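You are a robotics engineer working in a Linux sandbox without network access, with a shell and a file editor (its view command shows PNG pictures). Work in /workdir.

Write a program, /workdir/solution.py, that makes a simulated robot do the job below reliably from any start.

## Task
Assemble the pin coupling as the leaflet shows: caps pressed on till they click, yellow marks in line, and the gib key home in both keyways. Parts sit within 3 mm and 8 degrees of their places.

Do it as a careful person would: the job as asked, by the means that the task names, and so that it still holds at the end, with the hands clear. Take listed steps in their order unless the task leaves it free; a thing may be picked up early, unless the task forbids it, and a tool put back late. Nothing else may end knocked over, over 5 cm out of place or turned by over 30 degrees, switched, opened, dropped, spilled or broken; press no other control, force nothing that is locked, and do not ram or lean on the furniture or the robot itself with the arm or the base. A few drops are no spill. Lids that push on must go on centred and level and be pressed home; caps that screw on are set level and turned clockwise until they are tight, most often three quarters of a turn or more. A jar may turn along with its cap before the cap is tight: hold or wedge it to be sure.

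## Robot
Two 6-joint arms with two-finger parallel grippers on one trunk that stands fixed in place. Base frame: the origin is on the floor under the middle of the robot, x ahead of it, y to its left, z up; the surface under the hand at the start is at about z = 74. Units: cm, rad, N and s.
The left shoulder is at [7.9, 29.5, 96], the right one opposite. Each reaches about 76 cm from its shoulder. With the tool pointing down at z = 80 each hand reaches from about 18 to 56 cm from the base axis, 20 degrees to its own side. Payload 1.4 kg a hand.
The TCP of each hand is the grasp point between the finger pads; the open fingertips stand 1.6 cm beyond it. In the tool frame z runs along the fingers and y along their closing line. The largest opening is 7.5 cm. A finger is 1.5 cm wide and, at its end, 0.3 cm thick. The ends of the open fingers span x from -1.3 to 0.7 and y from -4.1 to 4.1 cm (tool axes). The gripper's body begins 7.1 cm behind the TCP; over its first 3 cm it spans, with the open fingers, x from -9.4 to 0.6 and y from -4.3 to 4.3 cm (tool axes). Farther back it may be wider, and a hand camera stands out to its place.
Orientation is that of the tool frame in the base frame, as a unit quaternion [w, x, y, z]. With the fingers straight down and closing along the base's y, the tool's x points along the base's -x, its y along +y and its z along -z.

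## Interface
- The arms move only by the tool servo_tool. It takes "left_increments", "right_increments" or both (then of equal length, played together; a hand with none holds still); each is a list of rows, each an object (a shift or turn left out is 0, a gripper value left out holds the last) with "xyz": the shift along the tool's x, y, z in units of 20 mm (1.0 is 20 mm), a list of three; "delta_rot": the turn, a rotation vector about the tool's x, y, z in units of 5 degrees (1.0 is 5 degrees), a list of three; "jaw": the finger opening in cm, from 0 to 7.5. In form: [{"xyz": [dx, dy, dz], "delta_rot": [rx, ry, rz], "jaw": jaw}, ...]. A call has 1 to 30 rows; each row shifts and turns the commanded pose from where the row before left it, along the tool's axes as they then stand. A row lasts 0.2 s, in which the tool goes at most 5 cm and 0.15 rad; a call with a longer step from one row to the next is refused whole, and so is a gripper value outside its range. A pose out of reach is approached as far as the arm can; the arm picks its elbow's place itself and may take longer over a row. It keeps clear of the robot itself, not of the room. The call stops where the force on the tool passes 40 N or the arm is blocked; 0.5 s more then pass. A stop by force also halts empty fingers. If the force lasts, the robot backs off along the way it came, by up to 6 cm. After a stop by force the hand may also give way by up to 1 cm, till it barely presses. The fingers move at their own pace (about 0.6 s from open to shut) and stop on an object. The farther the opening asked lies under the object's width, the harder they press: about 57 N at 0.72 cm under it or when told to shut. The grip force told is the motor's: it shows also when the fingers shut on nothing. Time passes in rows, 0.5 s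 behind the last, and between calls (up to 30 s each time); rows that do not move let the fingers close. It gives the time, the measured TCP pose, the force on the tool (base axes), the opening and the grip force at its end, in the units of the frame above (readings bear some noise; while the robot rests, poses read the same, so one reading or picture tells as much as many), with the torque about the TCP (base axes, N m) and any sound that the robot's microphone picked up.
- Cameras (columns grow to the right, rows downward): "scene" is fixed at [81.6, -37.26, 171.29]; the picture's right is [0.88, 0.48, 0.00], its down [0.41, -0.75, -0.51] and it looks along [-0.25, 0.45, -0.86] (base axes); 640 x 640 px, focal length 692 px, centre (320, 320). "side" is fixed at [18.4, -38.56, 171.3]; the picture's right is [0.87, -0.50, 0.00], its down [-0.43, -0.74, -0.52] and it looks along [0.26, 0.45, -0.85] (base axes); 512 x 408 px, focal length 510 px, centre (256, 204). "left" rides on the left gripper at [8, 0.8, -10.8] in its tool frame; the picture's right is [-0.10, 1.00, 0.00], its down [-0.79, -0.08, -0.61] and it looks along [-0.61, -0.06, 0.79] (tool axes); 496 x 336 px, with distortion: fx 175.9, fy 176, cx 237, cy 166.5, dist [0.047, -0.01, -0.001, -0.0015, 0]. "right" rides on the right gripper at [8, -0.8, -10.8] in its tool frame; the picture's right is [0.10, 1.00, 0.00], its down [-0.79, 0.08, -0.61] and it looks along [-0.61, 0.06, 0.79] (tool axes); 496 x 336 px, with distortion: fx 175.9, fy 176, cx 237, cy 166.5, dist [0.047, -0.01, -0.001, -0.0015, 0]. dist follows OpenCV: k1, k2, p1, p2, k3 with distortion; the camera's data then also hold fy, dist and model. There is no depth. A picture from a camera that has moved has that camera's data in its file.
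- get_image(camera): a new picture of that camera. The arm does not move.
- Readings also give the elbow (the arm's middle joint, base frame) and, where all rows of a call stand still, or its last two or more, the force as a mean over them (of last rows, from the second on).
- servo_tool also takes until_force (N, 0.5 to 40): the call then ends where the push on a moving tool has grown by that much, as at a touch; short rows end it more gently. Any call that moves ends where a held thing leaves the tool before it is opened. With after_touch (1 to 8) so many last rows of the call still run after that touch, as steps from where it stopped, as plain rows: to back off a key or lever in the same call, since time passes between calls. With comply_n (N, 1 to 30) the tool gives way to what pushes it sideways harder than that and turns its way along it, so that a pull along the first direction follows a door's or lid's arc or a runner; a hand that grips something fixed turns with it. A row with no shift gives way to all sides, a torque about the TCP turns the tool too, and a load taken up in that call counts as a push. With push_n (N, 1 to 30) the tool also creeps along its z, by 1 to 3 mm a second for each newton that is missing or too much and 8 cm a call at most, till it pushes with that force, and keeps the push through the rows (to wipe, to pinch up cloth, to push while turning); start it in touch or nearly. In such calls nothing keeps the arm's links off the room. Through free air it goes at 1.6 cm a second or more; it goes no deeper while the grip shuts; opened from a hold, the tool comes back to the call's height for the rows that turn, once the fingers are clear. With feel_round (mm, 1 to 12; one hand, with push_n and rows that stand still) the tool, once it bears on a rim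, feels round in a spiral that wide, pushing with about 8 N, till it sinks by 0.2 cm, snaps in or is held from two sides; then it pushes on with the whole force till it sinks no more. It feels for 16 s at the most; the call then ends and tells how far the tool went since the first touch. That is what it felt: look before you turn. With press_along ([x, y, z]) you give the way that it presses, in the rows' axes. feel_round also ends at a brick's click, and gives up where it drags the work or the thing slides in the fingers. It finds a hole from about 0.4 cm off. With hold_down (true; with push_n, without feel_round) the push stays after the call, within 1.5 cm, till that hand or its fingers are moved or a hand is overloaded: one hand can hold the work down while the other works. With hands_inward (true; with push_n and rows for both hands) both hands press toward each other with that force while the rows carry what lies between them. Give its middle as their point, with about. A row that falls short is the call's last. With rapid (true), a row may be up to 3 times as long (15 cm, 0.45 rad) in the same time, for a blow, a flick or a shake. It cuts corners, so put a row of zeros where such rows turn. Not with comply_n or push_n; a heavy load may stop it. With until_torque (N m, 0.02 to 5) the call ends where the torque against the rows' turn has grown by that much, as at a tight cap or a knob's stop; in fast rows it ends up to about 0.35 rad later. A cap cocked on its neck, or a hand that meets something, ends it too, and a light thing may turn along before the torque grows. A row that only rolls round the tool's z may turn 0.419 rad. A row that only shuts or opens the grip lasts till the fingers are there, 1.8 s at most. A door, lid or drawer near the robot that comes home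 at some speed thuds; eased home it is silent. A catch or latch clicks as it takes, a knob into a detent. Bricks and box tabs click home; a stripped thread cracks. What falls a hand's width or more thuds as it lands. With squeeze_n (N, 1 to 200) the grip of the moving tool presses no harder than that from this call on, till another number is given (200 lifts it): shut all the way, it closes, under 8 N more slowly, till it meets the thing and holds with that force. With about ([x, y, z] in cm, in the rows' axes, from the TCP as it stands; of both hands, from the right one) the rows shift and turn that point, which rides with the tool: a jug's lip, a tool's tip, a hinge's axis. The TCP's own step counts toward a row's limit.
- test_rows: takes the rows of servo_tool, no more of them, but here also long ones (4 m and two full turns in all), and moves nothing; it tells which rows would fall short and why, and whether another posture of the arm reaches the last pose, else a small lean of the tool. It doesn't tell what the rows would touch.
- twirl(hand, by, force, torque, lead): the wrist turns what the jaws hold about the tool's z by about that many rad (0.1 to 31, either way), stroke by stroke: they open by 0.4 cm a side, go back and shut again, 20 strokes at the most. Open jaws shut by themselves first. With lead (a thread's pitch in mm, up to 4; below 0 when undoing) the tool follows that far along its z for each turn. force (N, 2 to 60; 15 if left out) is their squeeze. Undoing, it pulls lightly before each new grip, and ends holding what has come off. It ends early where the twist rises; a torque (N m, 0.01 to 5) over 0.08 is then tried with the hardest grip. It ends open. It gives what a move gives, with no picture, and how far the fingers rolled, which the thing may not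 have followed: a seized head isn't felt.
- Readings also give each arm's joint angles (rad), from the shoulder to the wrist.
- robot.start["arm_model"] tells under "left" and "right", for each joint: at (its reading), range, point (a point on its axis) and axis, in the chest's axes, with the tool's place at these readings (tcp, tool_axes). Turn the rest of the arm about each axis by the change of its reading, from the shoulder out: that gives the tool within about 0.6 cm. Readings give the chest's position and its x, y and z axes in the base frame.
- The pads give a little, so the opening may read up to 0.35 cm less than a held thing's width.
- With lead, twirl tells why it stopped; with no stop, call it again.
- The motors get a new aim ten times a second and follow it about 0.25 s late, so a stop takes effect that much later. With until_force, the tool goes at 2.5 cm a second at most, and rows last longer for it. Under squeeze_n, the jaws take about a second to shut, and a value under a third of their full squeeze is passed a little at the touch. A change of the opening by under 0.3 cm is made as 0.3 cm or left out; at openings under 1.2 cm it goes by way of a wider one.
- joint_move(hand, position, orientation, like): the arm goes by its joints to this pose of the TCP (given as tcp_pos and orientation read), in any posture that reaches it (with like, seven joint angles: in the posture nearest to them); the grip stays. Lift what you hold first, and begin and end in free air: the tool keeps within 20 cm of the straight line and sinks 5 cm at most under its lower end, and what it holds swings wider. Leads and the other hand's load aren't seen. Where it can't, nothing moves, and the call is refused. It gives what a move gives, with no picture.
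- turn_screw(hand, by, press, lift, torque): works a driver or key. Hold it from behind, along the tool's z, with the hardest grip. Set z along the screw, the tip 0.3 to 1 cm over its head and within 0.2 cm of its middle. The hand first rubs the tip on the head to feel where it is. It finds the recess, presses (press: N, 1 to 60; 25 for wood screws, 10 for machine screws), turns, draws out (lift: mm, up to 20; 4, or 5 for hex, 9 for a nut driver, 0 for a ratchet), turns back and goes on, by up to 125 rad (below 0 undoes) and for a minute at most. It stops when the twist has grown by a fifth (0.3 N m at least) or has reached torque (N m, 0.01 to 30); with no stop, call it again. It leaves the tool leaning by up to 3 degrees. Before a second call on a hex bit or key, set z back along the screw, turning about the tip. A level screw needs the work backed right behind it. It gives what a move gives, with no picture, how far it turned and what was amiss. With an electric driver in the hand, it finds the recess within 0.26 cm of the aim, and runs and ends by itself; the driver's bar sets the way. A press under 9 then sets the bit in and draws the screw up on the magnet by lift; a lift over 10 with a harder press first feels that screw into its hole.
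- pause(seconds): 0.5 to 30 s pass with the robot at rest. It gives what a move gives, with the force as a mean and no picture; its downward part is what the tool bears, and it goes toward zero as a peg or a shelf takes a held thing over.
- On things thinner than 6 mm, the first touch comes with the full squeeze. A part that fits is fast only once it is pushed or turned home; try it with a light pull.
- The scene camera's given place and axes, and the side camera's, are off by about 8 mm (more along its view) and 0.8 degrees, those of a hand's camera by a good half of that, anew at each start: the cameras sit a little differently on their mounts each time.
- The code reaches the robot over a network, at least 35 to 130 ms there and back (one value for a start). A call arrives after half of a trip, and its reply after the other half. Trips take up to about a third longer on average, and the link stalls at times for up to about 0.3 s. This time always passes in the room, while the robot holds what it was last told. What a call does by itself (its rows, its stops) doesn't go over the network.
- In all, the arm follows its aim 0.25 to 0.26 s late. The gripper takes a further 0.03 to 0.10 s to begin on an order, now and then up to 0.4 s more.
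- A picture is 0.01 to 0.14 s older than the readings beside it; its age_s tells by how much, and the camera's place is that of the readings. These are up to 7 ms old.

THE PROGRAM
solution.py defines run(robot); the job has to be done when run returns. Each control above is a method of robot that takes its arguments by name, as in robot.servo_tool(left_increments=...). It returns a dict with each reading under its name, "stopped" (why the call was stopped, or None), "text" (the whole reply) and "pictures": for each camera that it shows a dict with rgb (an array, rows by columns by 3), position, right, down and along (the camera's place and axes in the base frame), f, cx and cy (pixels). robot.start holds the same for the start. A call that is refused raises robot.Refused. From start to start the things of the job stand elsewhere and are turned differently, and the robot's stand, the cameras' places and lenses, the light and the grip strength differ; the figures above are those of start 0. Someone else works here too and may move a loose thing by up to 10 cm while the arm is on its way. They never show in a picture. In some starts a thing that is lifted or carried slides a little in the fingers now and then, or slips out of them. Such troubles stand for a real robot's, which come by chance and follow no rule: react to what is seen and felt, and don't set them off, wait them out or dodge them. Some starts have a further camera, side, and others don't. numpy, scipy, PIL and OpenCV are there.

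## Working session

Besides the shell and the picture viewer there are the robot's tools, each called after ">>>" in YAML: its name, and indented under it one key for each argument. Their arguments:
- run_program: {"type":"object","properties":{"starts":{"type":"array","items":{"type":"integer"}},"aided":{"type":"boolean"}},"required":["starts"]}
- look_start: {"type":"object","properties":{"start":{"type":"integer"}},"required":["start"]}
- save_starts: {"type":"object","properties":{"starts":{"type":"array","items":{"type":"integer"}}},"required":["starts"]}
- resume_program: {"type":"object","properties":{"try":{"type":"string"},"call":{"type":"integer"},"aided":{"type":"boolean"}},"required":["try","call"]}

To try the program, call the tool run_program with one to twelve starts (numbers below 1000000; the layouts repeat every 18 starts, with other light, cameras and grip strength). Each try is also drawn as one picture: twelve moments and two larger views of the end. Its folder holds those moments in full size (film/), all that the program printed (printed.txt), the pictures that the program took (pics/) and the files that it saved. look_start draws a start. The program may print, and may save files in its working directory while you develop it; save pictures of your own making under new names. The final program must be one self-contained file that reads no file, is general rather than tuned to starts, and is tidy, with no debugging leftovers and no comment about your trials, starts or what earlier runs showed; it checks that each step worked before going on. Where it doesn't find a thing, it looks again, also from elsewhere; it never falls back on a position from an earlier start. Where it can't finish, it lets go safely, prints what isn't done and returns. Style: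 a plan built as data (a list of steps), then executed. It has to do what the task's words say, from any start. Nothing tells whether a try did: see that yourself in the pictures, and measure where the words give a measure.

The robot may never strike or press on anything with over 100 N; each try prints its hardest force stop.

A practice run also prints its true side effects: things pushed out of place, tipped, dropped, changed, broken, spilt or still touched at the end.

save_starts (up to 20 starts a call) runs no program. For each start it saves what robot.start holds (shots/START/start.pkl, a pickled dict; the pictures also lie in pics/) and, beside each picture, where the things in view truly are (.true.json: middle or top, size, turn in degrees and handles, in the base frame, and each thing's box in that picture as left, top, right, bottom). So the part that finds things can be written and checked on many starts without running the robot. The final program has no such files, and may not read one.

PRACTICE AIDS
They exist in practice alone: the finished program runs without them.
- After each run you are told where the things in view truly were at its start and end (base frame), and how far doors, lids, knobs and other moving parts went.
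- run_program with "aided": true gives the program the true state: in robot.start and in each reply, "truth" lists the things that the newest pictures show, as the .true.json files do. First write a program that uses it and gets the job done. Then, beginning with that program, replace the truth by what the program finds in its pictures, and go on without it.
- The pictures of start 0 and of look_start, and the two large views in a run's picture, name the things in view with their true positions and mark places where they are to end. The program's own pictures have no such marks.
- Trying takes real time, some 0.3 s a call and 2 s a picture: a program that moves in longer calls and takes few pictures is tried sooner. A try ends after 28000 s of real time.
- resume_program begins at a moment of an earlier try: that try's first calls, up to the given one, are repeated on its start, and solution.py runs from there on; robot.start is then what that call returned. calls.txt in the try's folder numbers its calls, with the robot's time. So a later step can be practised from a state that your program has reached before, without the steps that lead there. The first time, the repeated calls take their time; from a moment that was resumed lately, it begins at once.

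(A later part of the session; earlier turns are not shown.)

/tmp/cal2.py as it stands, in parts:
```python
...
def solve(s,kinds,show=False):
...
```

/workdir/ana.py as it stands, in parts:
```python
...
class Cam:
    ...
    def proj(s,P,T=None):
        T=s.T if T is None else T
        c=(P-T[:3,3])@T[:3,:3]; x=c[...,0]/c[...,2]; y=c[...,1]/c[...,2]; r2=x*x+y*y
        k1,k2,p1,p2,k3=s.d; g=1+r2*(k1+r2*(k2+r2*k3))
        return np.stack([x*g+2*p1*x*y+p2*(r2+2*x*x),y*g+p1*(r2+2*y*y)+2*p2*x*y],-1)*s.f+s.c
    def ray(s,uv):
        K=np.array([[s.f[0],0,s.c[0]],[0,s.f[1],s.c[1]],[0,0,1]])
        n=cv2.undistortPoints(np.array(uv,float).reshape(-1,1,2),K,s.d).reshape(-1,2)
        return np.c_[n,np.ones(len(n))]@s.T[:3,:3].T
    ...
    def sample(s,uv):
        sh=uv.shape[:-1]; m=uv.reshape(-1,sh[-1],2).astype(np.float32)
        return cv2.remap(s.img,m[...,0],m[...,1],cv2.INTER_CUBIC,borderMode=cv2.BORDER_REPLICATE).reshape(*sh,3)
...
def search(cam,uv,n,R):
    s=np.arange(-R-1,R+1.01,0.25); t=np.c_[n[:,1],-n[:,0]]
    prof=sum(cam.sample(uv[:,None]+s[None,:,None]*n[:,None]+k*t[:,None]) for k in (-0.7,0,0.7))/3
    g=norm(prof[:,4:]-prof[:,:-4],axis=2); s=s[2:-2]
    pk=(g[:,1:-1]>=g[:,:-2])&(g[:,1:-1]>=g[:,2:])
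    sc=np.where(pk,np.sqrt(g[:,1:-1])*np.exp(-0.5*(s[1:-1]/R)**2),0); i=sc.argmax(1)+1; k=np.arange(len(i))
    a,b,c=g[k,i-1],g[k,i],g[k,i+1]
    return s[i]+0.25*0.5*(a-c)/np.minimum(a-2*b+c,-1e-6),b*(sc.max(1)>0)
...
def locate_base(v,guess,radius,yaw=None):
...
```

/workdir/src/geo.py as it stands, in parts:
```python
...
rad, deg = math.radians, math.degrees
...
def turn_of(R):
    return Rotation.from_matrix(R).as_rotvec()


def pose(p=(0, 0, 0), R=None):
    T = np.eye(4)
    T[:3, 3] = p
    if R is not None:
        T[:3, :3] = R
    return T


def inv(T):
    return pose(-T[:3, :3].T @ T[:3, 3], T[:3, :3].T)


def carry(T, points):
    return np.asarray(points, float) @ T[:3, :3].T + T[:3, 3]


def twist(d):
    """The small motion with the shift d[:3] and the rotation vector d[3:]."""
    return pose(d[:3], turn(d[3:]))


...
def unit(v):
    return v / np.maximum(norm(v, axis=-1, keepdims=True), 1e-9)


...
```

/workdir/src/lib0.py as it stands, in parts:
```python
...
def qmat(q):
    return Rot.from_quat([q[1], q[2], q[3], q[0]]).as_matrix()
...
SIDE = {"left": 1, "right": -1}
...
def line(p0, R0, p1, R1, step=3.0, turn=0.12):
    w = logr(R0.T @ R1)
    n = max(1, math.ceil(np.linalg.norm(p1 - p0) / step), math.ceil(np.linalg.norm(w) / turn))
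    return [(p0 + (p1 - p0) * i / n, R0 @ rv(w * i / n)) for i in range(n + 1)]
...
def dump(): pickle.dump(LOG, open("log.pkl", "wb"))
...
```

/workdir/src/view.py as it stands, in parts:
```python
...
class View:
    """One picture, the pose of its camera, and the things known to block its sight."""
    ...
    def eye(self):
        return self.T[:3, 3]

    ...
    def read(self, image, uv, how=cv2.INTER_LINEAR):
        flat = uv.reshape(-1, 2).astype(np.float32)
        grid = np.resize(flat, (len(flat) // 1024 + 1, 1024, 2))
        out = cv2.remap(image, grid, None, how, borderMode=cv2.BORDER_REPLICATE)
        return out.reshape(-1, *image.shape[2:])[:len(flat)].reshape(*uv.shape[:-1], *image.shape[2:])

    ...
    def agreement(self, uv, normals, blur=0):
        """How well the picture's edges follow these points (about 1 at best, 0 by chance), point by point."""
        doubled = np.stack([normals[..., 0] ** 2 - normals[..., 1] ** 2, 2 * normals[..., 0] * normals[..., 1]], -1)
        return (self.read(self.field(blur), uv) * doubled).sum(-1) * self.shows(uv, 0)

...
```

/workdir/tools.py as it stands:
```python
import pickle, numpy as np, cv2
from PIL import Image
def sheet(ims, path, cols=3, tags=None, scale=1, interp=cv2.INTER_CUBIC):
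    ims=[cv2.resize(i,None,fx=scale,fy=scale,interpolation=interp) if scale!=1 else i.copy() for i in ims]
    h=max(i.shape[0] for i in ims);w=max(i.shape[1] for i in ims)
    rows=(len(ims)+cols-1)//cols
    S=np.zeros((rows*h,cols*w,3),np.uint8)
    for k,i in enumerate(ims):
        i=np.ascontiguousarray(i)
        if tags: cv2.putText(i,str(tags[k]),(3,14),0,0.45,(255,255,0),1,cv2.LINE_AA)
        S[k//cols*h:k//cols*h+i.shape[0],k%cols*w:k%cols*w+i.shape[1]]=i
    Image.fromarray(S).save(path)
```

View /workdir/v/a.png

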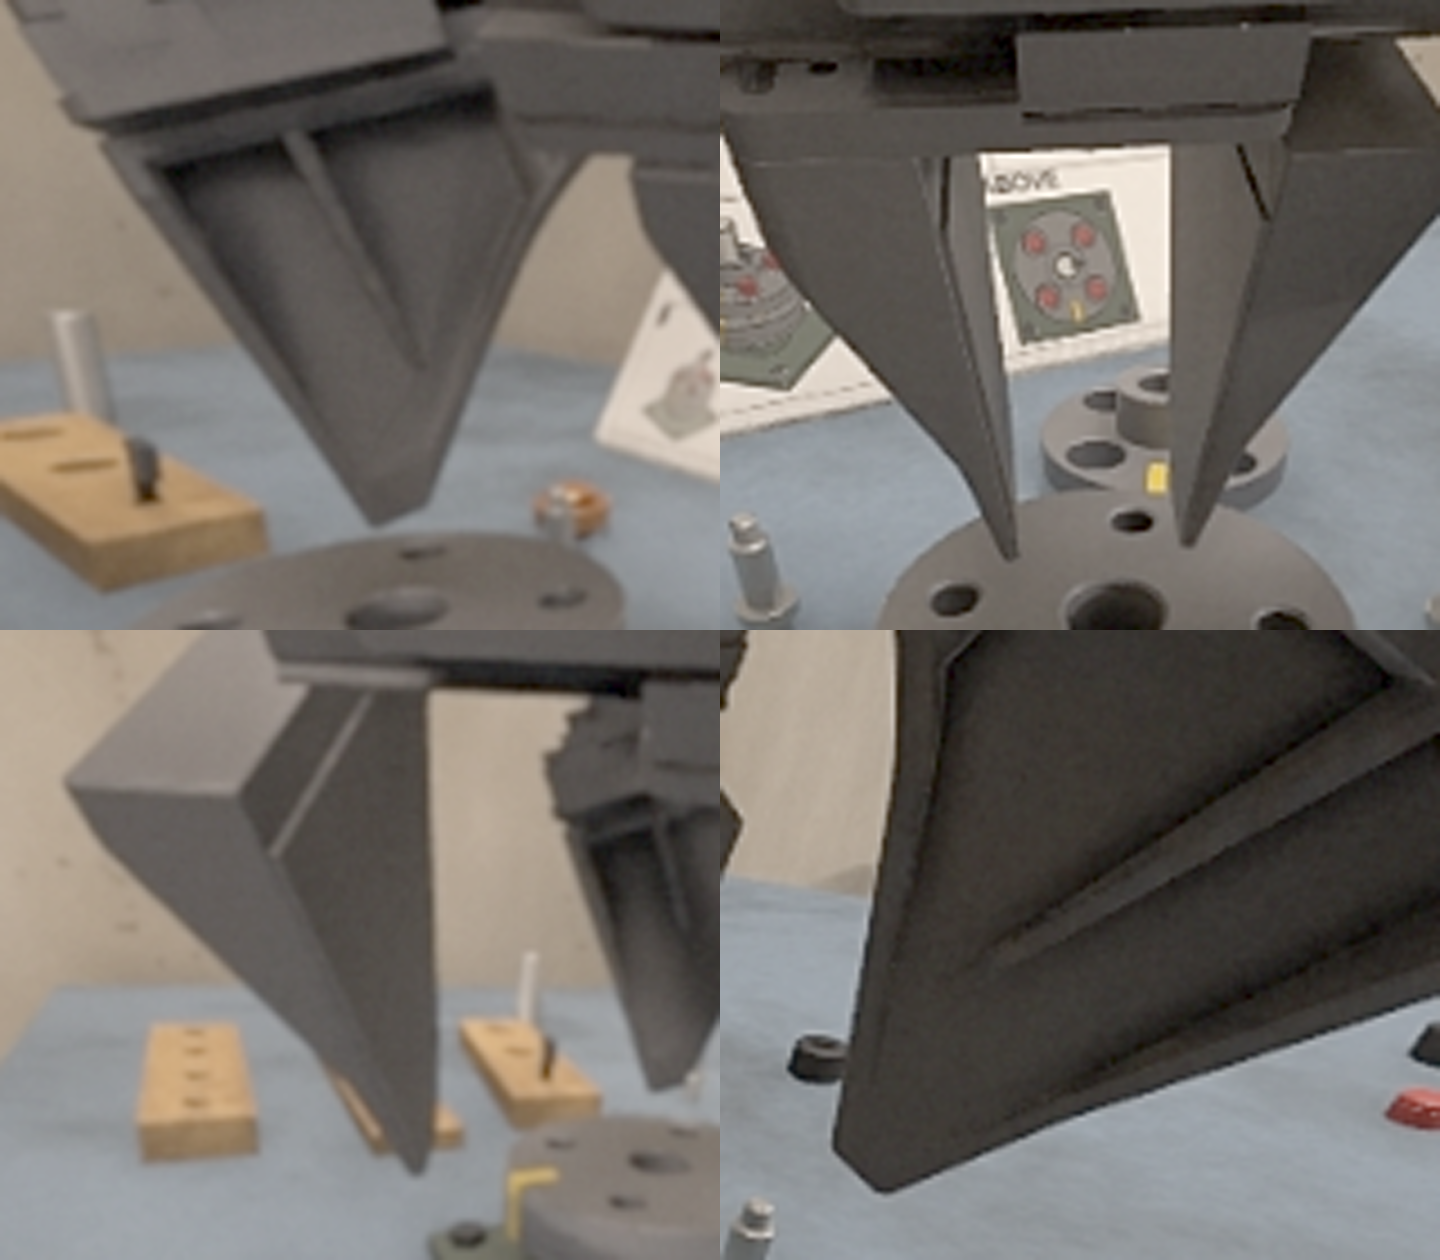

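```bash
cd /workdir && cat > /tmp/s.py <<'E'
exec(open('/workdir/ana.py').read())
L=pickle.load(open('runs/006_start16/log.pkl','rb'))
rel={}
for i in (0,1,2,3,4,5,6,7,8,10,11,14,15,18,19):
    v=View(L[i]['pic']); b=locate_base(v,[46,3.9,74],3.0,math.pi)[0]; rel[i]=inv(b[1])@v.T   # camera in base-part frame
    print(i,round(b[0],2),rel[i][:3,3])
pickle.dump(rel,open('/tmp/rel6.pkl','wb'))
def tool(l,n): r=l['read']; return pose(r[n+'_tcp_pos'],qmat(r[n+'_orientation']))
M=inv(tool(L[0],'left'))@View(L[0]['pic']).told; print(M.round(4))
print((inv(tool(L[1],'right'))@View(L[1]['pic']).told).round(4))
Tl=rel[0]@inv(M); print(Tl, (rel[8]@inv(M)))
ims=[]
for i in (2,3,4):
    c=Cam(L[i]['pic']); c.T=rel[i]
    res=50; xs=np.arange(5,-7,-1/res); zs=np.arange(-8,3,1/res)
    P=np.stack(np.broadcast_arrays(xs[None,:],0.0,zs[:,None]),-1)
    im=np.clip(c.sample(c.proj(carry(Tl,P))),0,255); im=(255*(im/255.)**0.55).astype(np.uint8)
    for x in range(-7,6): cv2.line(im,((5-x)*res,0),((5-x)*res,2000),(0,255,0) if x else (255,0,0),1)
    for z in range(-8,4): cv2.line(im,(0,(z+8)*res),(2000,(z+8)*res),(0,255,0) if z else (255,0,0),1)
    ims.append(im); print(carry(inv(Tl),c.T[:3,3]))
sheet(ims,'v/a.png',3)
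for i in (10,11,14,15,18,19):
    T=rel[i]@inv(M); print(i,L[i]['tag'],T[:3,3],T[2,:3],L[i]['read']['left_ft_force'])
E
python3 /tmp/s.py
```

```text
0 0.78 [10.07 -7.38 16.19]
1 0.6 [12.78 19.69 14.16]
2 0.77 [10.5  15.77 14.5 ]
3 0.75 [10.38 15.6  14.41]
4 0.75 [10.19 15.56 14.36]
5 0.58 [19.35 11.25 13.7 ]
6 0.59 [18.73 10.79 13.99]
7 0.61 [18.43 10.97 13.48]
8 0.71 [ 9.84 -7.86 15.85]
10 0.76 [12.86 -7.19 14.89]
11 0.74 [12.89 -7.25 14.38]
14 0.67 [14.04 -8.24 10.81]
15 0.67 [13.98 -8.25 10.57]
18 0.71 [10.94 -6.03 17.86]
19 0.7 [10.87 -6.03 17.31]
[[ -0.1   -0.79  -0.61   8.02]
 [  1.    -0.08  -0.06   0.74]
 [  0.    -0.61   0.79 -10.8 ]
 [  0.     0.     0.     1.  ]]
[[  0.1   -0.79  -0.61   7.98]
 [  1.     0.08   0.06  -0.81]
 [ -0.    -0.61   0.79 -10.81]
 [  0.     0.     0.     1.  ]]
[[ 0.8  -0.53 -0.28  1.  ]
 [-0.48 -0.85  0.22 -0.5 ]
 [-0.35 -0.04 -0.93  8.99]
 [ 0.    0.    0.    1.  ]] [[ 0.8  -0.53 -0.28  0.78]
 [-0.49 -0.85  0.21 -1.05]
 [-0.35 -0.03 -0.94  8.58]
 [ 0.    0.    0.    1.  ]]
[ -2.18 -19.05  -4.19]
[ -2.15 -18.85  -4.11]
[ -2.27 -18.7   -4.01]
10 touch [ 3.82 -0.29  7.67] [-0.35 -0.04 -0.93] [-1.8, 1.7, -0.4]
11 press [ 3.85 -0.37  7.14] [-0.35 -0.04 -0.93] [0.3, 0.4, 0.9]
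14 touch [ 3.75 -0.58  6.71] [-0.58 -0.04 -0.81] [0.3, 0.0, -0.9]
15 press [ 3.7  -0.55  6.53] [-0.58 -0.05 -0.81] [-5.4, 4.8, 14.1]
18 touch [ 3.69 -0.45  7.98] [-0.1  -0.02 -0.99] [-1.7, 0.6, -0.8]
19 press [ 3.64 -0.43  7.42] [-0.1  -0.02 -0.99] [-1.4, 1.1, 0.6]
```

View /workdir/v/a.png

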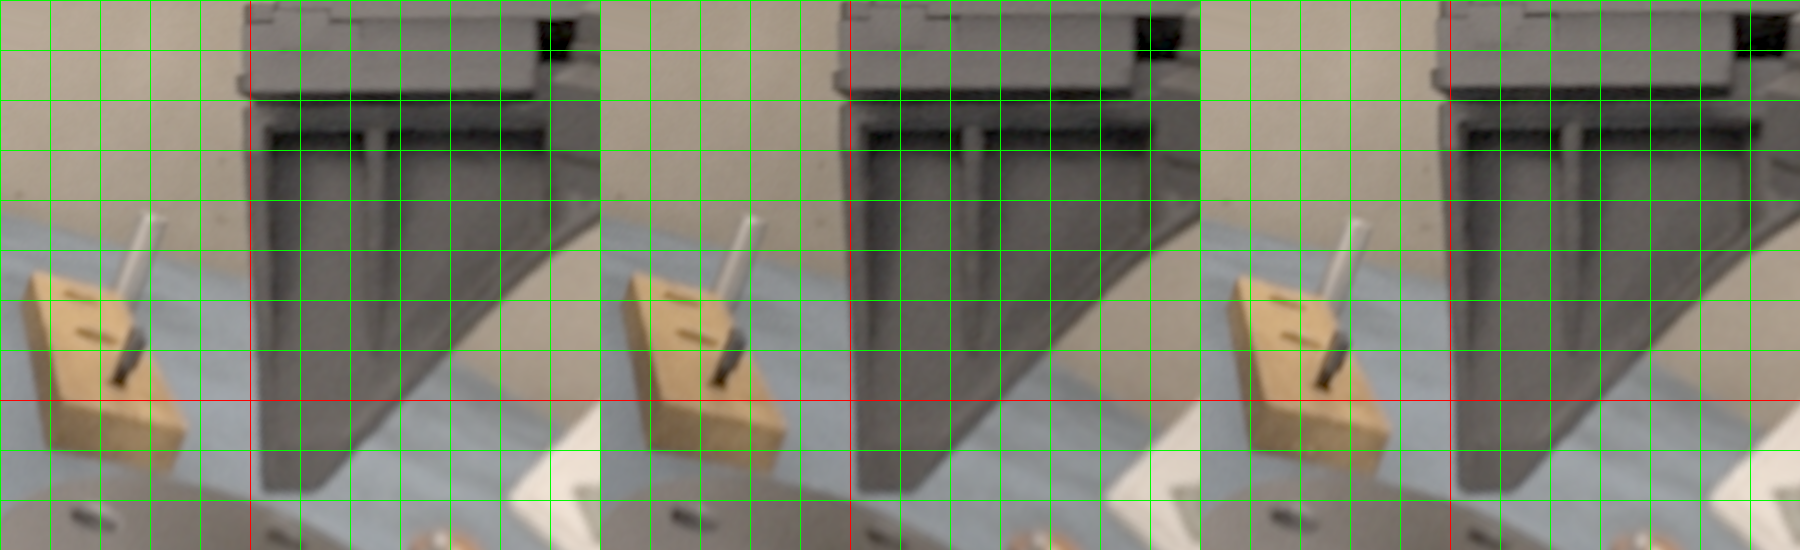

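```bash
cd /workdir && cat > /tmp/s.py <<'E'
exec(open('/workdir/ana.py').read())
np.set_printoptions(precision=4)
def tool(l,n): r=l['read']; return pose(r[n+'_tcp_pos'],qmat(r[n+'_orientation']))
Ms={'left':[],'right':[]}
for s in (0,6,13,16):
    L=pickle.load(open(f'runs/005_start{s}/log.pkl','rb'))
    for l in L:
        if l['cam'] in Ms and l['cam']==l['arm']: Ms[l['cam']].append(inv(tool(l,l['cam']))@View(l['pic']).told)
    print([(l['arm'],l['read'][l['arm']+'_grip_width']) for l in L if l['tag']=='jaw'], [l['pic']['f'] for l in L if l['tag']=='jaw'][::5], [(l['pic']['cx'],l['pic']['cy']) for l in L if l['tag']=='jaw'][::5])
for n in Ms: print(n,np.mean(Ms[n],0), turn_of(np.mean(Ms[n],0)[:3,:3]))
print(L[0]['pic'].keys(), L[0]['pic']['position'], L[0]['pic']['right'], L[0]['read'])
M=np.mean(Ms['left'],0)
L=pickle.load(open('runs/005_start16/log.pkl','rb'))
ims=[]
for l in [l for l in L if l['tag']=='jaw' and l['arm']=='left'][:3]:
    c=Cam(l['pic']); c.T=M
    res=50; ys=np.arange(7.5,-7.5,-1/res); zs=np.arange(-8,3,1/res)
    P=np.stack(np.broadcast_arrays(-0.2+(1.85-zs[:,None])*0.04,ys[None,:],zs[:,None]),-1)
    im=np.clip(c.sample(c.proj(P)),0,255); im=(255*(im/255.)**0.5).astype(np.uint8)
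    for x in range(-7,8): cv2.line(im,(int((7.5-x)*res),0),(int((7.5-x)*res),2000),(0,255,0) if x else (255,0,0),1)
    for z in range(-8,4): cv2.line(im,(0,(z+8)*res),(2000,(z+8)*res),(0,255,0) if z else (255,0,0),1)
    ims.append(im)
sheet(ims,'v/a.png',2)
E
python3 /tmp/s.py
```

```text
[('left', 7.5), ('left', 4.99), ('left', 3.01), ('left', 1.5), ('left', 0.0), ('right', 7.5), ('right', 4.99), ('right', 3.01), ('right', 1.5), ('right', 0.0)] [175.9, 175.9] [(237.0, 166.5), (237.0, 166.5)]
[('left', 7.49), ('left', 4.99), ('left', 3.0), ('left', 1.48), ('left', 0.0), ('right', 7.49), ('right', 4.99), ('right', 3.0), ('right', 1.48), ('right', 0.0)] [175.9, 175.9] [(237.0, 166.5), (237.0, 166.5)]
[('left', 7.49), ('left', 5.02), ('left', 3.0), ('left', 1.48), ('left', 0.0), ('right', 7.49), ('right', 5.02), ('right', 3.0), ('right', 1.48), ('right', 0.0)] [175.9, 175.9] [(237.0, 166.5), (237.0, 166.5)]
[('left', 7.5), ('left', 4.99), ('left', 2.99), ('left', 1.5), ('left', 0.0), ('right', 7.5), ('right', 4.99), ('right', 2.99), ('right', 1.5), ('right', 0.0)] [175.9, 175.9] [(237.0, 166.5), (237.0, 166.5)]
left [[ -0.0967  -0.7872  -0.6091   7.982 ]
 [  0.9953  -0.076   -0.0597   0.7638]
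 [  0.0007  -0.612    0.7909 -10.8131]
 [  0.       0.       0.       1.    ]] [-0.4959 -0.5475  1.6006]
right [[  0.0981  -0.7875  -0.6085   7.979 ]
 [  0.9952   0.0777   0.0599  -0.7948]
 [  0.0001  -0.6114   0.7913 -10.8298]
 [  0.       0.       0.       1.    ]] [-0.5329 -0.4831  1.4149]
dict_keys(['position', 'right', 'down', 'along', 'f', 'cx', 'cy', 'fy', 'dist', 'model', 'age_s', 'rgb']) [18.36 20.79 93.68] [0.3403 0.94   0.0234] {'stopped': None, 'clock': 7.8, 'left_tcp_pos': [28.76, 17.26, 85.8], 'left_orientation': [0.153, 0.125, 0.98, -0.022], 'left_ft_force': [0.4, -0.3, 0.5], 'left_ft_torque': [0.0, 0.07, -0.02], 'left_grip_width': 7.5, 'left_finger_force': 0.0, 'left_joint angles': [0.517, -0.038, 0.0, 2.36, 0.518, 1.644, 0.251], 'left_elbow': [6.89, 29.5, 122.4], 'right_tcp_pos': [27.67, -45.25, 97.1], 'right_orientation': [-0.002, 0.003, 1.0, -0.003], 'right_ft_force': [1.7, -0.8, 0.6], 'right_ft_torque': [0.02, 0.03, -0.04], 'right_grip_width': 7.5, 'right_finger_force': 0.1, 'right_joint angles': [-0.525, 0.115, 0.0, 1.74, 1.286, 1.58, -0.52], 'right_elbow': [10.4, -32.51, 122.19], "left joints allow a turn about the tool's z of": [2.443, -1.92], 'chest position': [-0.02, -0.03, 96.0], 'chest axes': [[1.0, 0.0, 0.0], [0.0, 1.0, 0.0], [0.0, 0.0, 1.0]]}
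```

View /workdir/v/a.png

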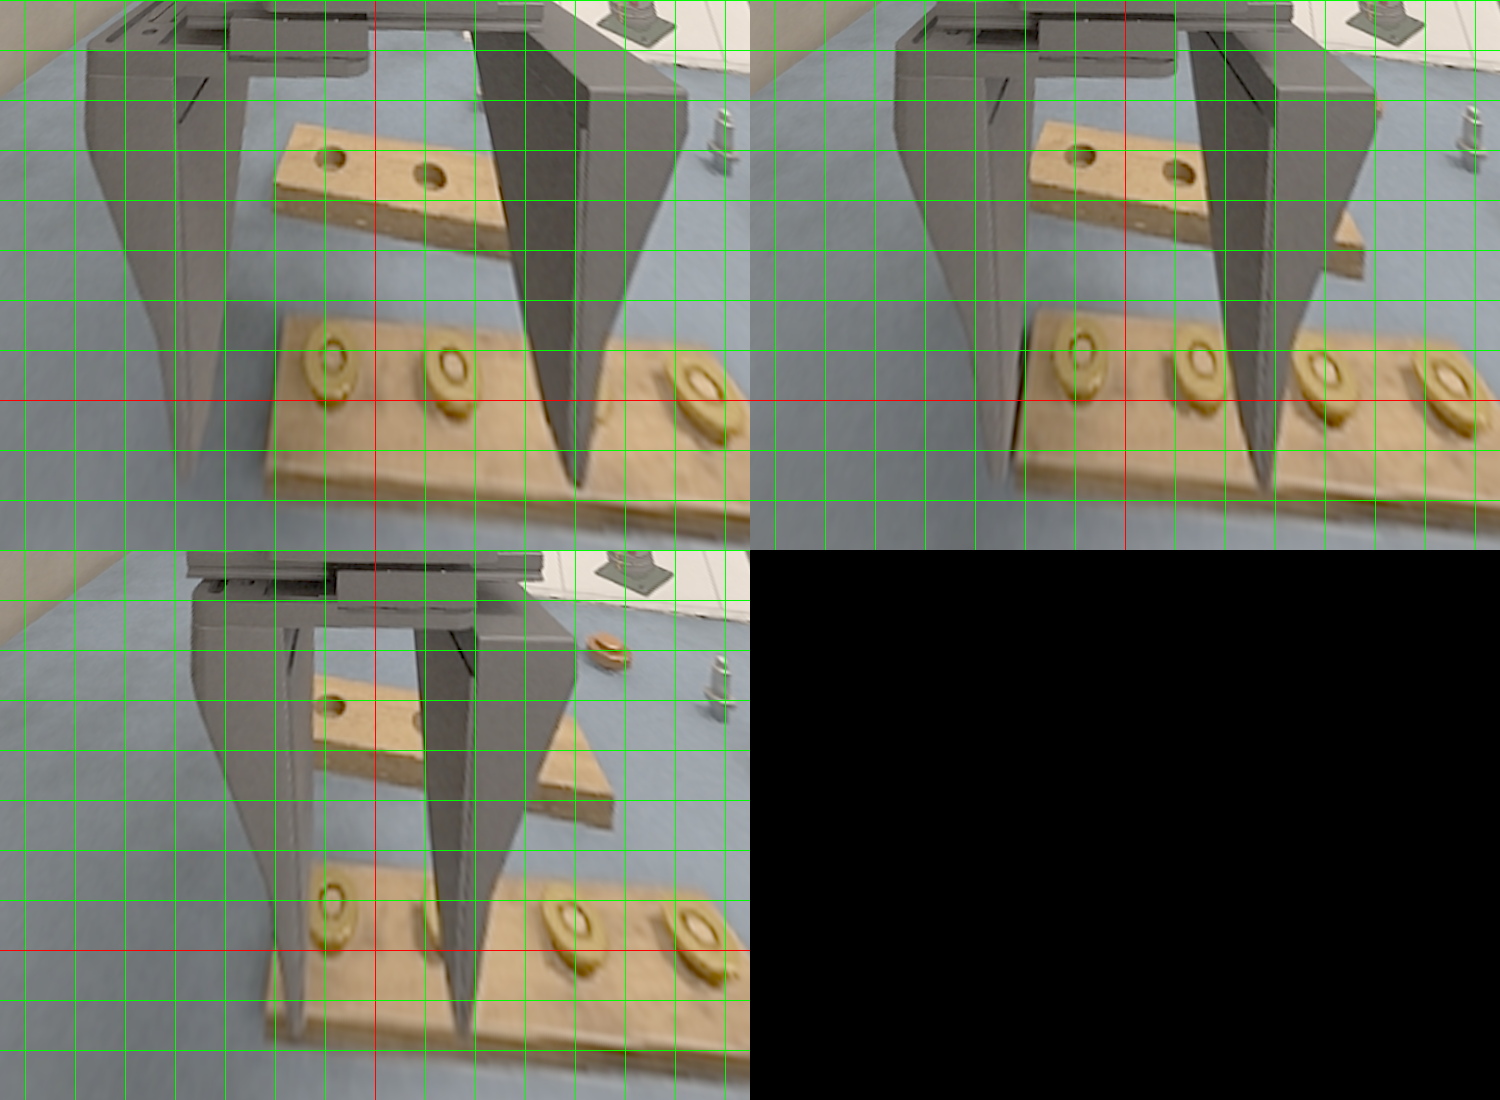

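```bash
cd /workdir && cat > /tmp/fing.py <<'E'
exec(open('/workdir/ana.py').read())
np.set_printoptions(precision=3)
def mount(side):
    s=SIDE[side]; along=unit(np.array([-0.609,-0.060*s,0.791])); right=unit(np.cross(Z,along)*-1); 
    right=right if right[1]>0 else -right
    return pose((8,0.8*s,-10.8),np.c_[right,np.cross(along,right),along])
print(mount('left'),mount('right'))
def lines(d,w):
    out=[]
    for s in (1,-1):
        P=lambda x,y,z:np.array([x,s*(w/2+y),z])
        xn=0.55
        out+=[(P(xn,d['t0'],1.55),P(xn,d['t1'],d['z1']),s,'o'),(P(xn,d['t1'],d['z1']),P(xn,d['t2'],-4.9),s,'o')]
        out+=[(P(d['xf'],d['y0'],1.6),P(d['xf']-d['k']*3.5,d['y1'],1.6-3.5),s,'f')]
        out+=[(P(xn,0.08,d['zt']),P(xn,0.2,d['zt']),s,'t')]
    return out
def pts(d,w,eye):
    P=[];T=[]
    for a,b,s,t in lines(d,w):
        if t=='f' and s*eye[1]>w/2-0.3: continue
        n={'o':16,'f':22,'t':3}[t]; u=(np.arange(n)+.5)/n
        P.append(a+(b-a)*u[:,None]); T.append(np.tile(unit(b-a),(n,1)))
    return np.vstack(P),np.vstack(T)
data=[]
for s in (0,6,13,16):
    L=pickle.load(open(f'runs/005_start{s}/log.pkl','rb'))
    for n in ('left','right'):
        data.append((s,n,[(Cam(l['pic']),l['read'][n+'_grip_width']) for l in L if l['tag']=='jaw' and l['arm']==n]))
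d=dict(t0=.27,t1=.68,z1=-1.2,t2=2.1,xf=-.55,k=.95,y0=0,y1=0,zt=1.6); free=['t0','t1','z1','t2','k','y0','y1']
ms=[np.zeros(6) for _ in data]
# coarse start
for i,(s,n,V) in enumerate(data):
    best=[]
    vs=[(View(dict(rgb=c.rgb,f=175.9,fy=176,cx=237,cy=166.5,dist=c.d,position=[0,0,0],right=X,down=Y,along=Z)),c,w) for c,w in V]
    for dx in np.arange(-1.2,1.21,.1):
        for dy in np.arange(-1.2,1.21,.1):
            C=mount(n)@twist([dx,dy,0,0,0,0]); sc=0
            for v,c,w in vs:
                P,T=pts(d,w,C[:3,3]); uv=c.proj(P,C); t=unit(c.proj(P+.01*T,C)-uv); sc+=v.agreement(uv,np.c_[-t[:,1],t[:,0]],1.5).mean()
            best.append((sc,dx,dy))
    b=max(best); ms[i][:2]=b[1:]; print(s,n,np.round(b,2))
for R in (5,4,3,3,2,2,1.5,1.5,1.2,1.2):
    A=[];B=[];N=len(free)+6*len(data)
    for i,(s,n,V) in enumerate(data):
        for c,w in V:
            f=lambda d,m:c.proj(pts(d,w,mount(n)[:3,3])[0],mount(n)@twist(m))
            P,T=pts(d,w,mount(n)[:3,3]); uv=f(d,ms[i]); t=unit(c.proj(P+.01*T,mount(n)@twist(ms[i]))-uv); nn=np.c_[-t[:,1],t[:,0]]
            off,g=search(c,uv,nn,R); J=np.zeros((len(uv),N))
            for j,k in enumerate(free): J[:,j]=((f({**d,k:d[k]+1e-4},ms[i])-uv)*nn).sum(1)/1e-4
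            for j in range(6): J[:,len(free)+6*i+j]=((f(d,ms[i]+np.eye(6)[j]*1e-4)-uv)*nn).sum(1)/1e-4
            wt=np.minimum(g/15,1)**2/(1+(off/(.35*R))**2)/.6**2
            A.append(J*wt[:,None]**.5);B.append(off*wt**.5)
    A=np.vstack(A);B=np.concatenate(B); lam=np.r_[np.full(len(free),4.),np.tile(1/np.r_[[.45]*3,[rad(.5)]*3]**2,len(data))]
    x0=np.r_[np.zeros(len(free)),np.concatenate(ms)]
    H=A.T@A+np.diag(lam); dx=np.linalg.solve(H,A.T@B-lam*x0)
    for j,k in enumerate(free): d[k]+=dx[j]
    ms=[m+dx[len(free)+6*i:][:6] for i,m in enumerate(ms)]
print({k:round(v,3) for k,v in d.items()},np.sqrt((B**2).mean())*.6)
sd=np.sqrt(np.diag(np.linalg.inv(H)))
for i,(s,n,V) in enumerate(data): print(s,n,ms[i][:3],np.degrees(ms[i][3:]),'tool',mount(n)[:3,:3]@ms[i][:3])
print(sd[:len(free)+6])
ims=[]
for i in (0,3,6):
    s,n,V=data[i]
    for c,w in V[::2]:
        uv=c.proj(pts(d,w,mount(n)[:3,3])[0],mount(n)@twist(ms[i])); S=3;x0,y0=140,130
        im=cv2.resize((255*(c.rgb[y0:270,x0:340]/255.)**.6).astype(np.uint8),None,fx=S,fy=S,interpolation=cv2.INTER_CUBIC)
        for u in uv: cv2.circle(im,tuple((((u-[x0,y0]+0.5)*S-0.5)*16).astype(int)),12,(0,255,0),-1,cv2.LINE_AA,4)
        ims.append(im[::-1,::-1])
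sheet(ims,'v/a.png',3)
E
python3 /tmp/fing.py
```

```text
[[ -0.098  -0.787  -0.609   8.   ]
 [  0.995  -0.078  -0.06    0.8  ]
 [ -0.     -0.612   0.791 -10.8  ]
 [  0.      0.      0.      1.   ]] [[  0.098  -0.787  -0.609   8.   ]
 [  0.995   0.078   0.06   -0.8  ]
 [ -0.     -0.612   0.791 -10.8  ]
 [  0.      0.      0.      1.   ]]
0 left [ 4.08 -0.2  -0.4 ]
0 right [ 4.57 -0.2  -0.3 ]
6 left [ 4.15 -0.2  -0.1 ]
6 right [ 4.43  0.2  -0.3 ]
13 left [ 4.51 -0.2   0.  ]
13 right [ 4.45  0.1  -0.2 ]
16 left [ 3.94  0.   -0.5 ]
16 right [ 5.17  0.   -0.3 ]
{'t0': np.float64(0.269), 't1': np.float64(0.753), 'z1': np.float64(-1.105), 't2': np.float64(2.332), 'xf': -0.55, 'k': np.float64(0.961), 'y0': np.float64(-0.039), 'y1': np.float64(0.145), 'zt': 1.6} 0.204303742238816
0 left [-0.191 -0.33  -0.519] [ 0.198 -0.212 -0.133] tool [ 0.594 -0.133 -0.208]
0 right [-0.173 -0.284 -0.153] [ 0.383 -0.054  0.177] tool [ 0.3   -0.203  0.053]
6 left [-0.289 -0.133  0.018] [ 0.205  0.207 -0.157] tool [ 0.122 -0.279  0.096]
6 right [ 0.227 -0.403  0.109] [0.279 0.062 0.517] tool [0.273 0.201 0.333]
13 left [-0.254 -0.153  0.269] [-0.07  -0.035 -0.308] tool [-0.018 -0.257  0.306]
13 right [ 0.032 -0.242 -0.253] [0.021 0.238 0.129] tool [ 0.348 -0.003 -0.053]
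16 left [-0.064 -0.507 -0.335] [ 0.003  0.216 -0.787] tool [ 0.609 -0.004  0.045]
16 right [ 0.045 -0.259 -0.305] [ 0.446 -0.23   0.34 ] tool [ 0.394  0.006 -0.083]
[0.005 0.007 0.024 0.013 0.016 0.004 0.008 0.027 0.044 0.028 0.003 0.002 0.001]
```

View /workdir/v/a.png

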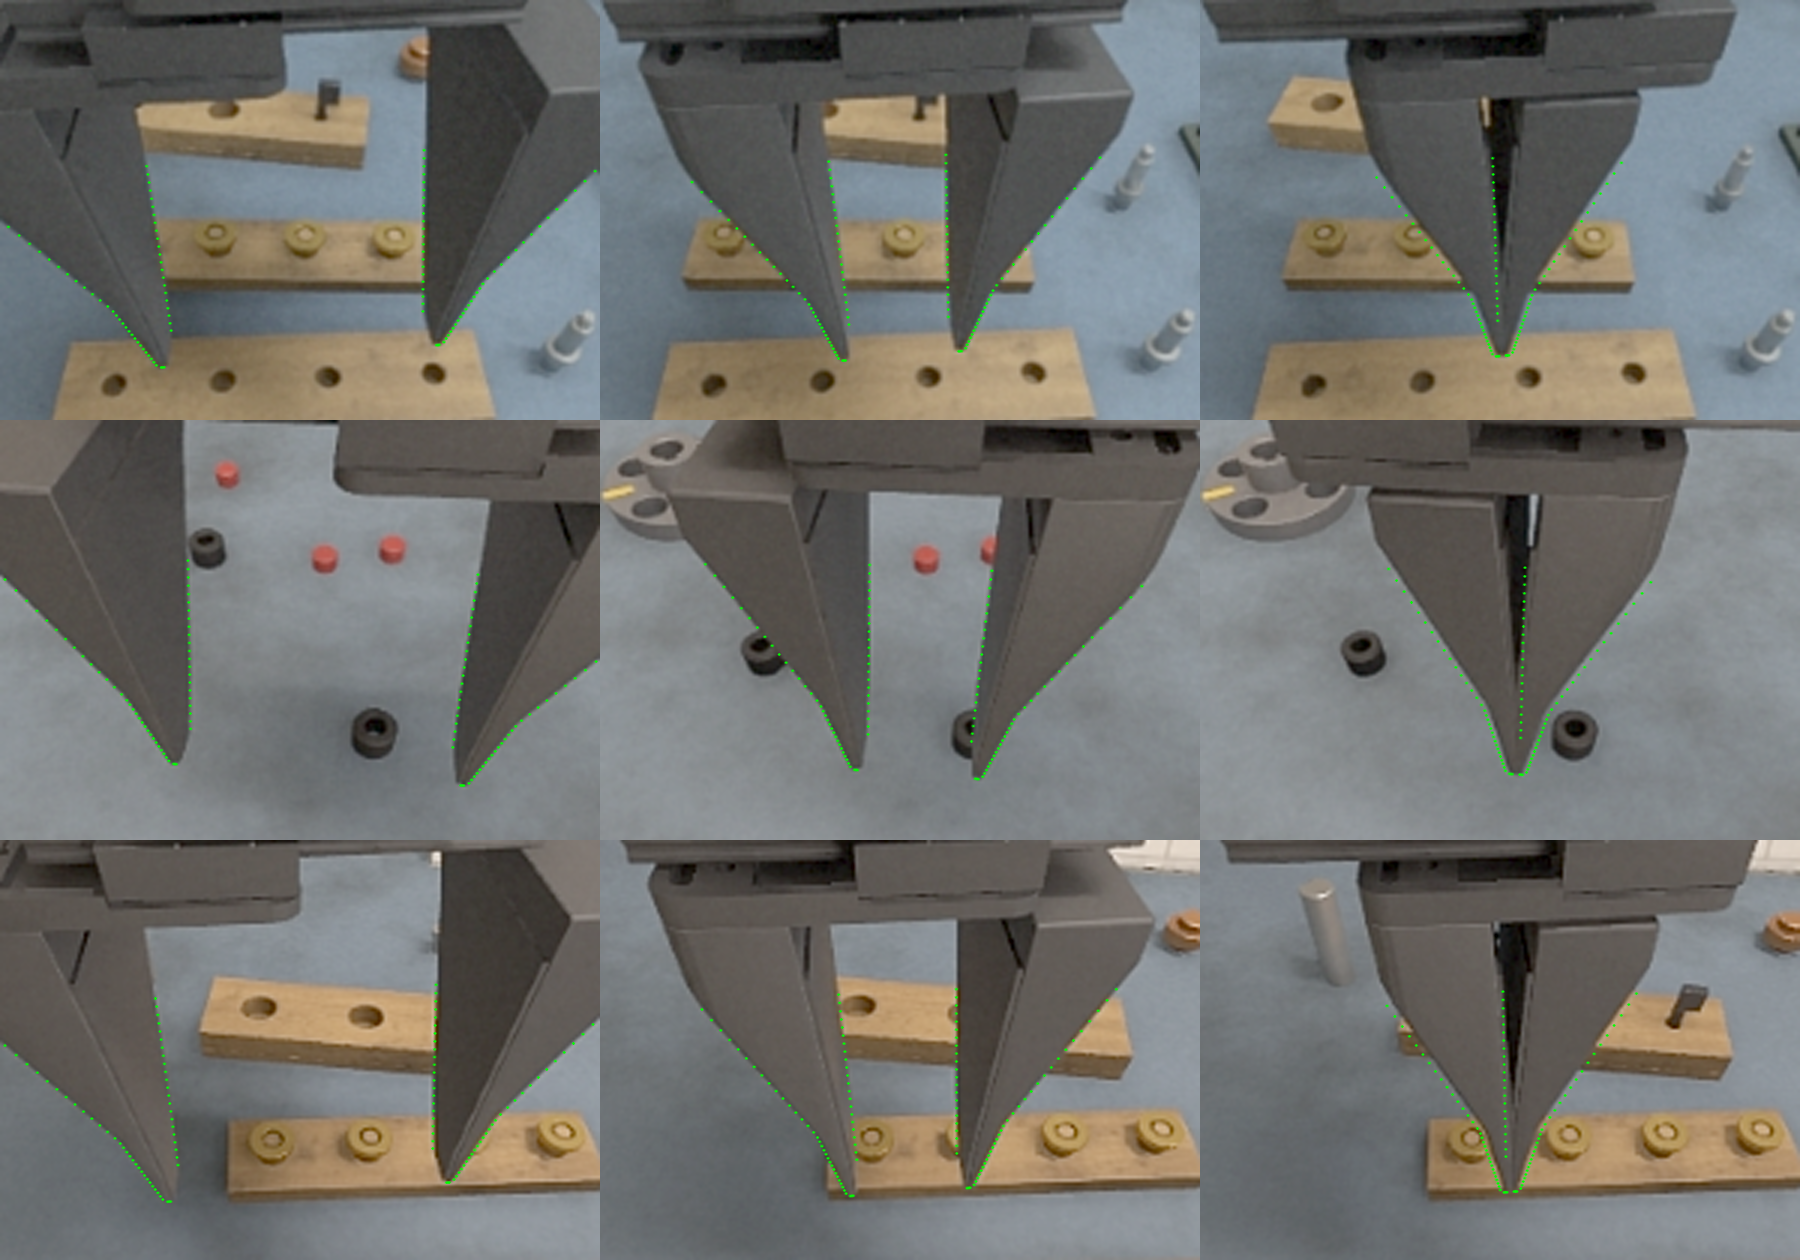

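```bash
cd /workdir && cat > /tmp/s.py <<'E'
exec(open('/workdir/ana.py').read())
L=pickle.load(open('runs/004_start0/log.pkl','rb'))
sheet([l['pic']['rgb'][::-1,::-1] for l in L[11:20]],'v/a.png',3,[f"{i+11} {l['tag']}" for i,l in enumerate(L[11:20])],1.25)
for t in L[11]['truth']: print(t)
E
python3 /tmp/s.py
```

```text
{'name': 'drive pin', 'centre': [50.2, 20.8, 76.2], 'size': [1.6, 1.6, 4.5], 'yaw': 7.0, 'tilt': 0, 'foot_top_z': [74.0, 78.5]}
{'name': 'brass pin washer', 'centre': [46.9, 43.9, 76.2], 'size': [2.2, 2.2, 0.4], 'yaw': -93.0, 'tilt': 0, 'foot_top_z': [76.0, 76.4]}
{'name': 'rubber buffer', 'centre': [64.2, 5.8, 74.8], 'size': [2.2, 2.2, 1.6], 'yaw': -58.0, 'tilt': 0, 'foot_top_z': [74.0, 75.6]}
{'name': 'drive pin', 'centre': [37.8, 54.5, 76.2], 'size': [1.6, 1.6, 4.5], 'yaw': -46.0, 'tilt': 0, 'foot_top_z': [74.0, 78.5]}
{'name': 'brass pin washer', 'centre': [46.6, 39.1, 76.2], 'size': [2.2, 2.2, 0.4], 'yaw': -93.0, 'tilt': 0, 'foot_top_z': [76.0, 76.4]}
{'name': 'rubber buffer', 'centre': [49.4, -28.2, 74.8], 'size': [2.2, 2.2, 1.6], 'yaw': 151.0, 'tilt': 0, 'foot_top_z': [74.0, 75.6]}
{'name': 'drive pin', 'centre': [39.2, 22.4, 76.2], 'size': [1.6, 1.6, 4.5], 'yaw': -52.0, 'tilt': 0, 'foot_top_z': [74.0, 78.5]}
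{'name': 'brass pin washer', 'centre': [46.4, 34.3, 76.2], 'size': [2.2, 2.2, 0.4], 'yaw': -93.0, 'tilt': 0, 'foot_top_z': [76.0, 76.4]}
{'name': 'rubber buffer', 'centre': [59.6, -5.1, 74.8], 'size': [2.2, 2.2, 1.6], 'yaw': 113.0, 'tilt': 0, 'foot_top_z': [74.0, 75.6]}
{'name': 'drive pin', 'centre': [43.5, 16.4, 76.2], 'size': [1.6, 1.6, 4.5], 'yaw': -126.0, 'tilt': 0, 'foot_top_z': [74.0, 78.5]}
{'name': 'brass pin washer', 'centre': [46.1, 29.5, 76.2], 'size': [2.2, 2.2, 0.4], 'yaw': -93.0, 'tilt': 0, 'foot_top_z': [76.0, 76.4]}
{'name': 'rubber buffer', 'centre': [48.1, -9.7, 74.8], 'size': [2.2, 2.2, 1.6], 'yaw': 7.0, 'tilt': 0, 'foot_top_z': [74.0, 75.6]}
{'name': 'centring piece', 'centre': [64.9, 24.8, 75.1], 'size': [3.2, 3.2, 2.2], 'yaw': 125.0, 'tilt': 0, 'foot_top_z': [74.0, 76.2]}
{'name': 'upper coupling half', 'centre': [64.4, -18.5, 75.7], 'size': [9.8, 9.8, 3.4], 'yaw': 171.0, 'tilt': 0, 'foot_top_z': [74.0, 77.4]}
{'name': 'keywayed shaft', 'centre': [49.2, 57.2, 77.1], 'size': [1.9, 2.0, 6.2], 'yaw': 2.0, 'tilt': 0, 'foot_top_z': [74.0, 80.2]}
{'name': 'gib key', 'centre': [56.8, 32.4, 76.5], 'size': [1.4, 0.6, 3.9], 'yaw': -99.0, 'tilt': 2, 'foot_top_z': [74.6, 78.5]}
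```

View /workdir/v/a.png

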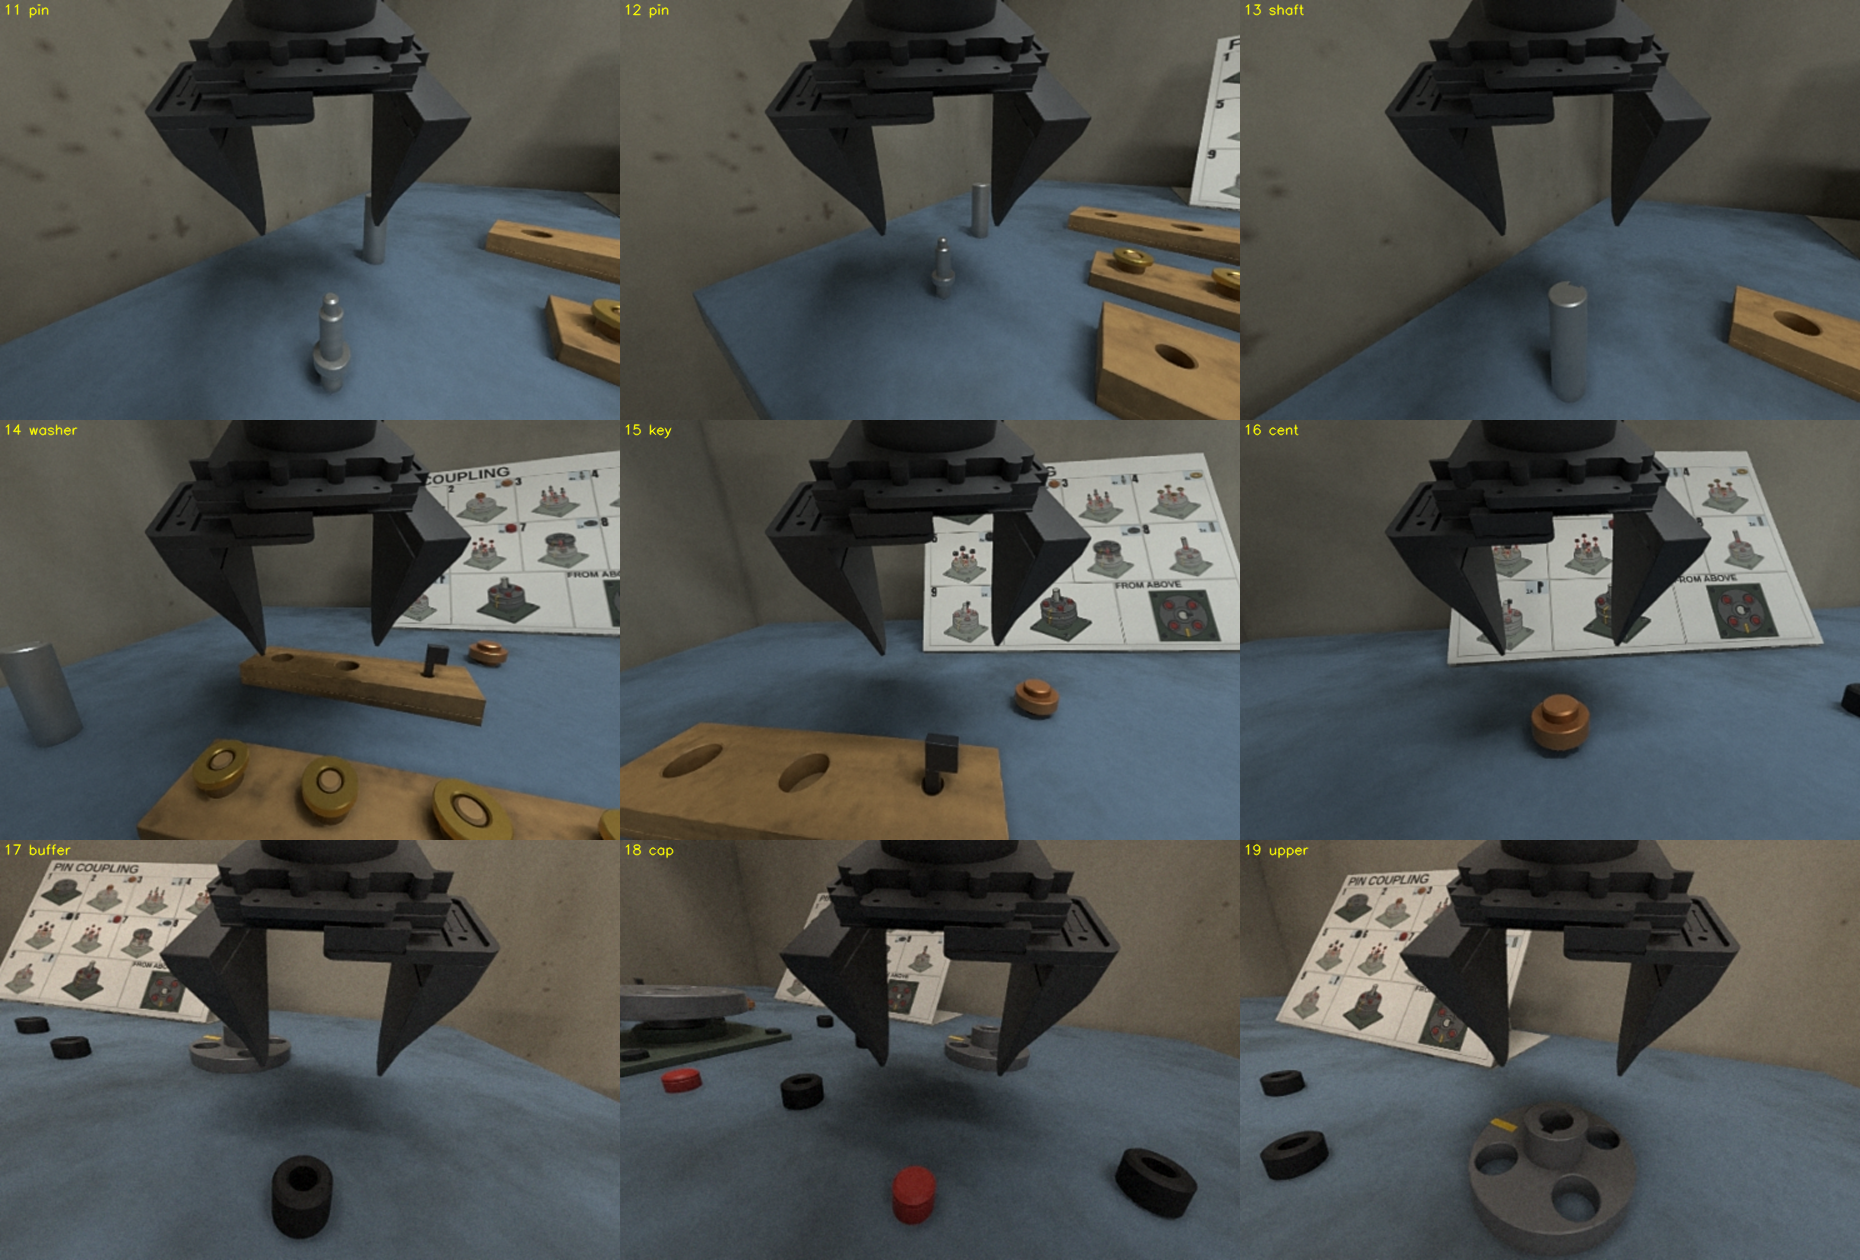

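```bash
cd /workdir && cat >> ana.py <<'E'
def aimed(c,uv,half,n=440,gamma=.6):
    "undistorted look along the ray through uv (half: tan of half the field), upright"
    d=unit(c.ray([uv])[0]); r=unit(np.cross(d,Z)); dn=np.cross(d,r); g=np.linspace(-half,half,n)
    P=c.T[:3,3]+10*(d+g[None,:,None]*r+g[:,None,None]*dn)
    return (255*(np.clip(c.sample(c.proj(P)),0,255)/255.)**gamma).astype(np.uint8)
E
cat > /tmp/s.py <<'E'
exec(open('/workdir/ana.py').read())
L=pickle.load(open('runs/004_start0/log.pkl','rb'))
W=lambda i,x,y:(495-(x-620*((i-11)%3))/1.25,335-(y-420*((i-11)//3))/1.25)
S=[(11,331,340,.2),(12,943,268,.14),(13,1569,340,.24),(14,330,785,.17),(14,220,765,.15),(15,938,765,.15),(14,435,660,.1),(16,1560,724,.15),(17,301,1195,.16),(18,913,1194,.13),(18,681,1080,.08),(19,1553,1175,.36)]
sheet([aimed(Cam(L[i]['pic']),W(i,x,y),h) for i,x,y,h in S],'v/a.png',4)
E
python3 /tmp/s.py
```

```text
(no output)
```

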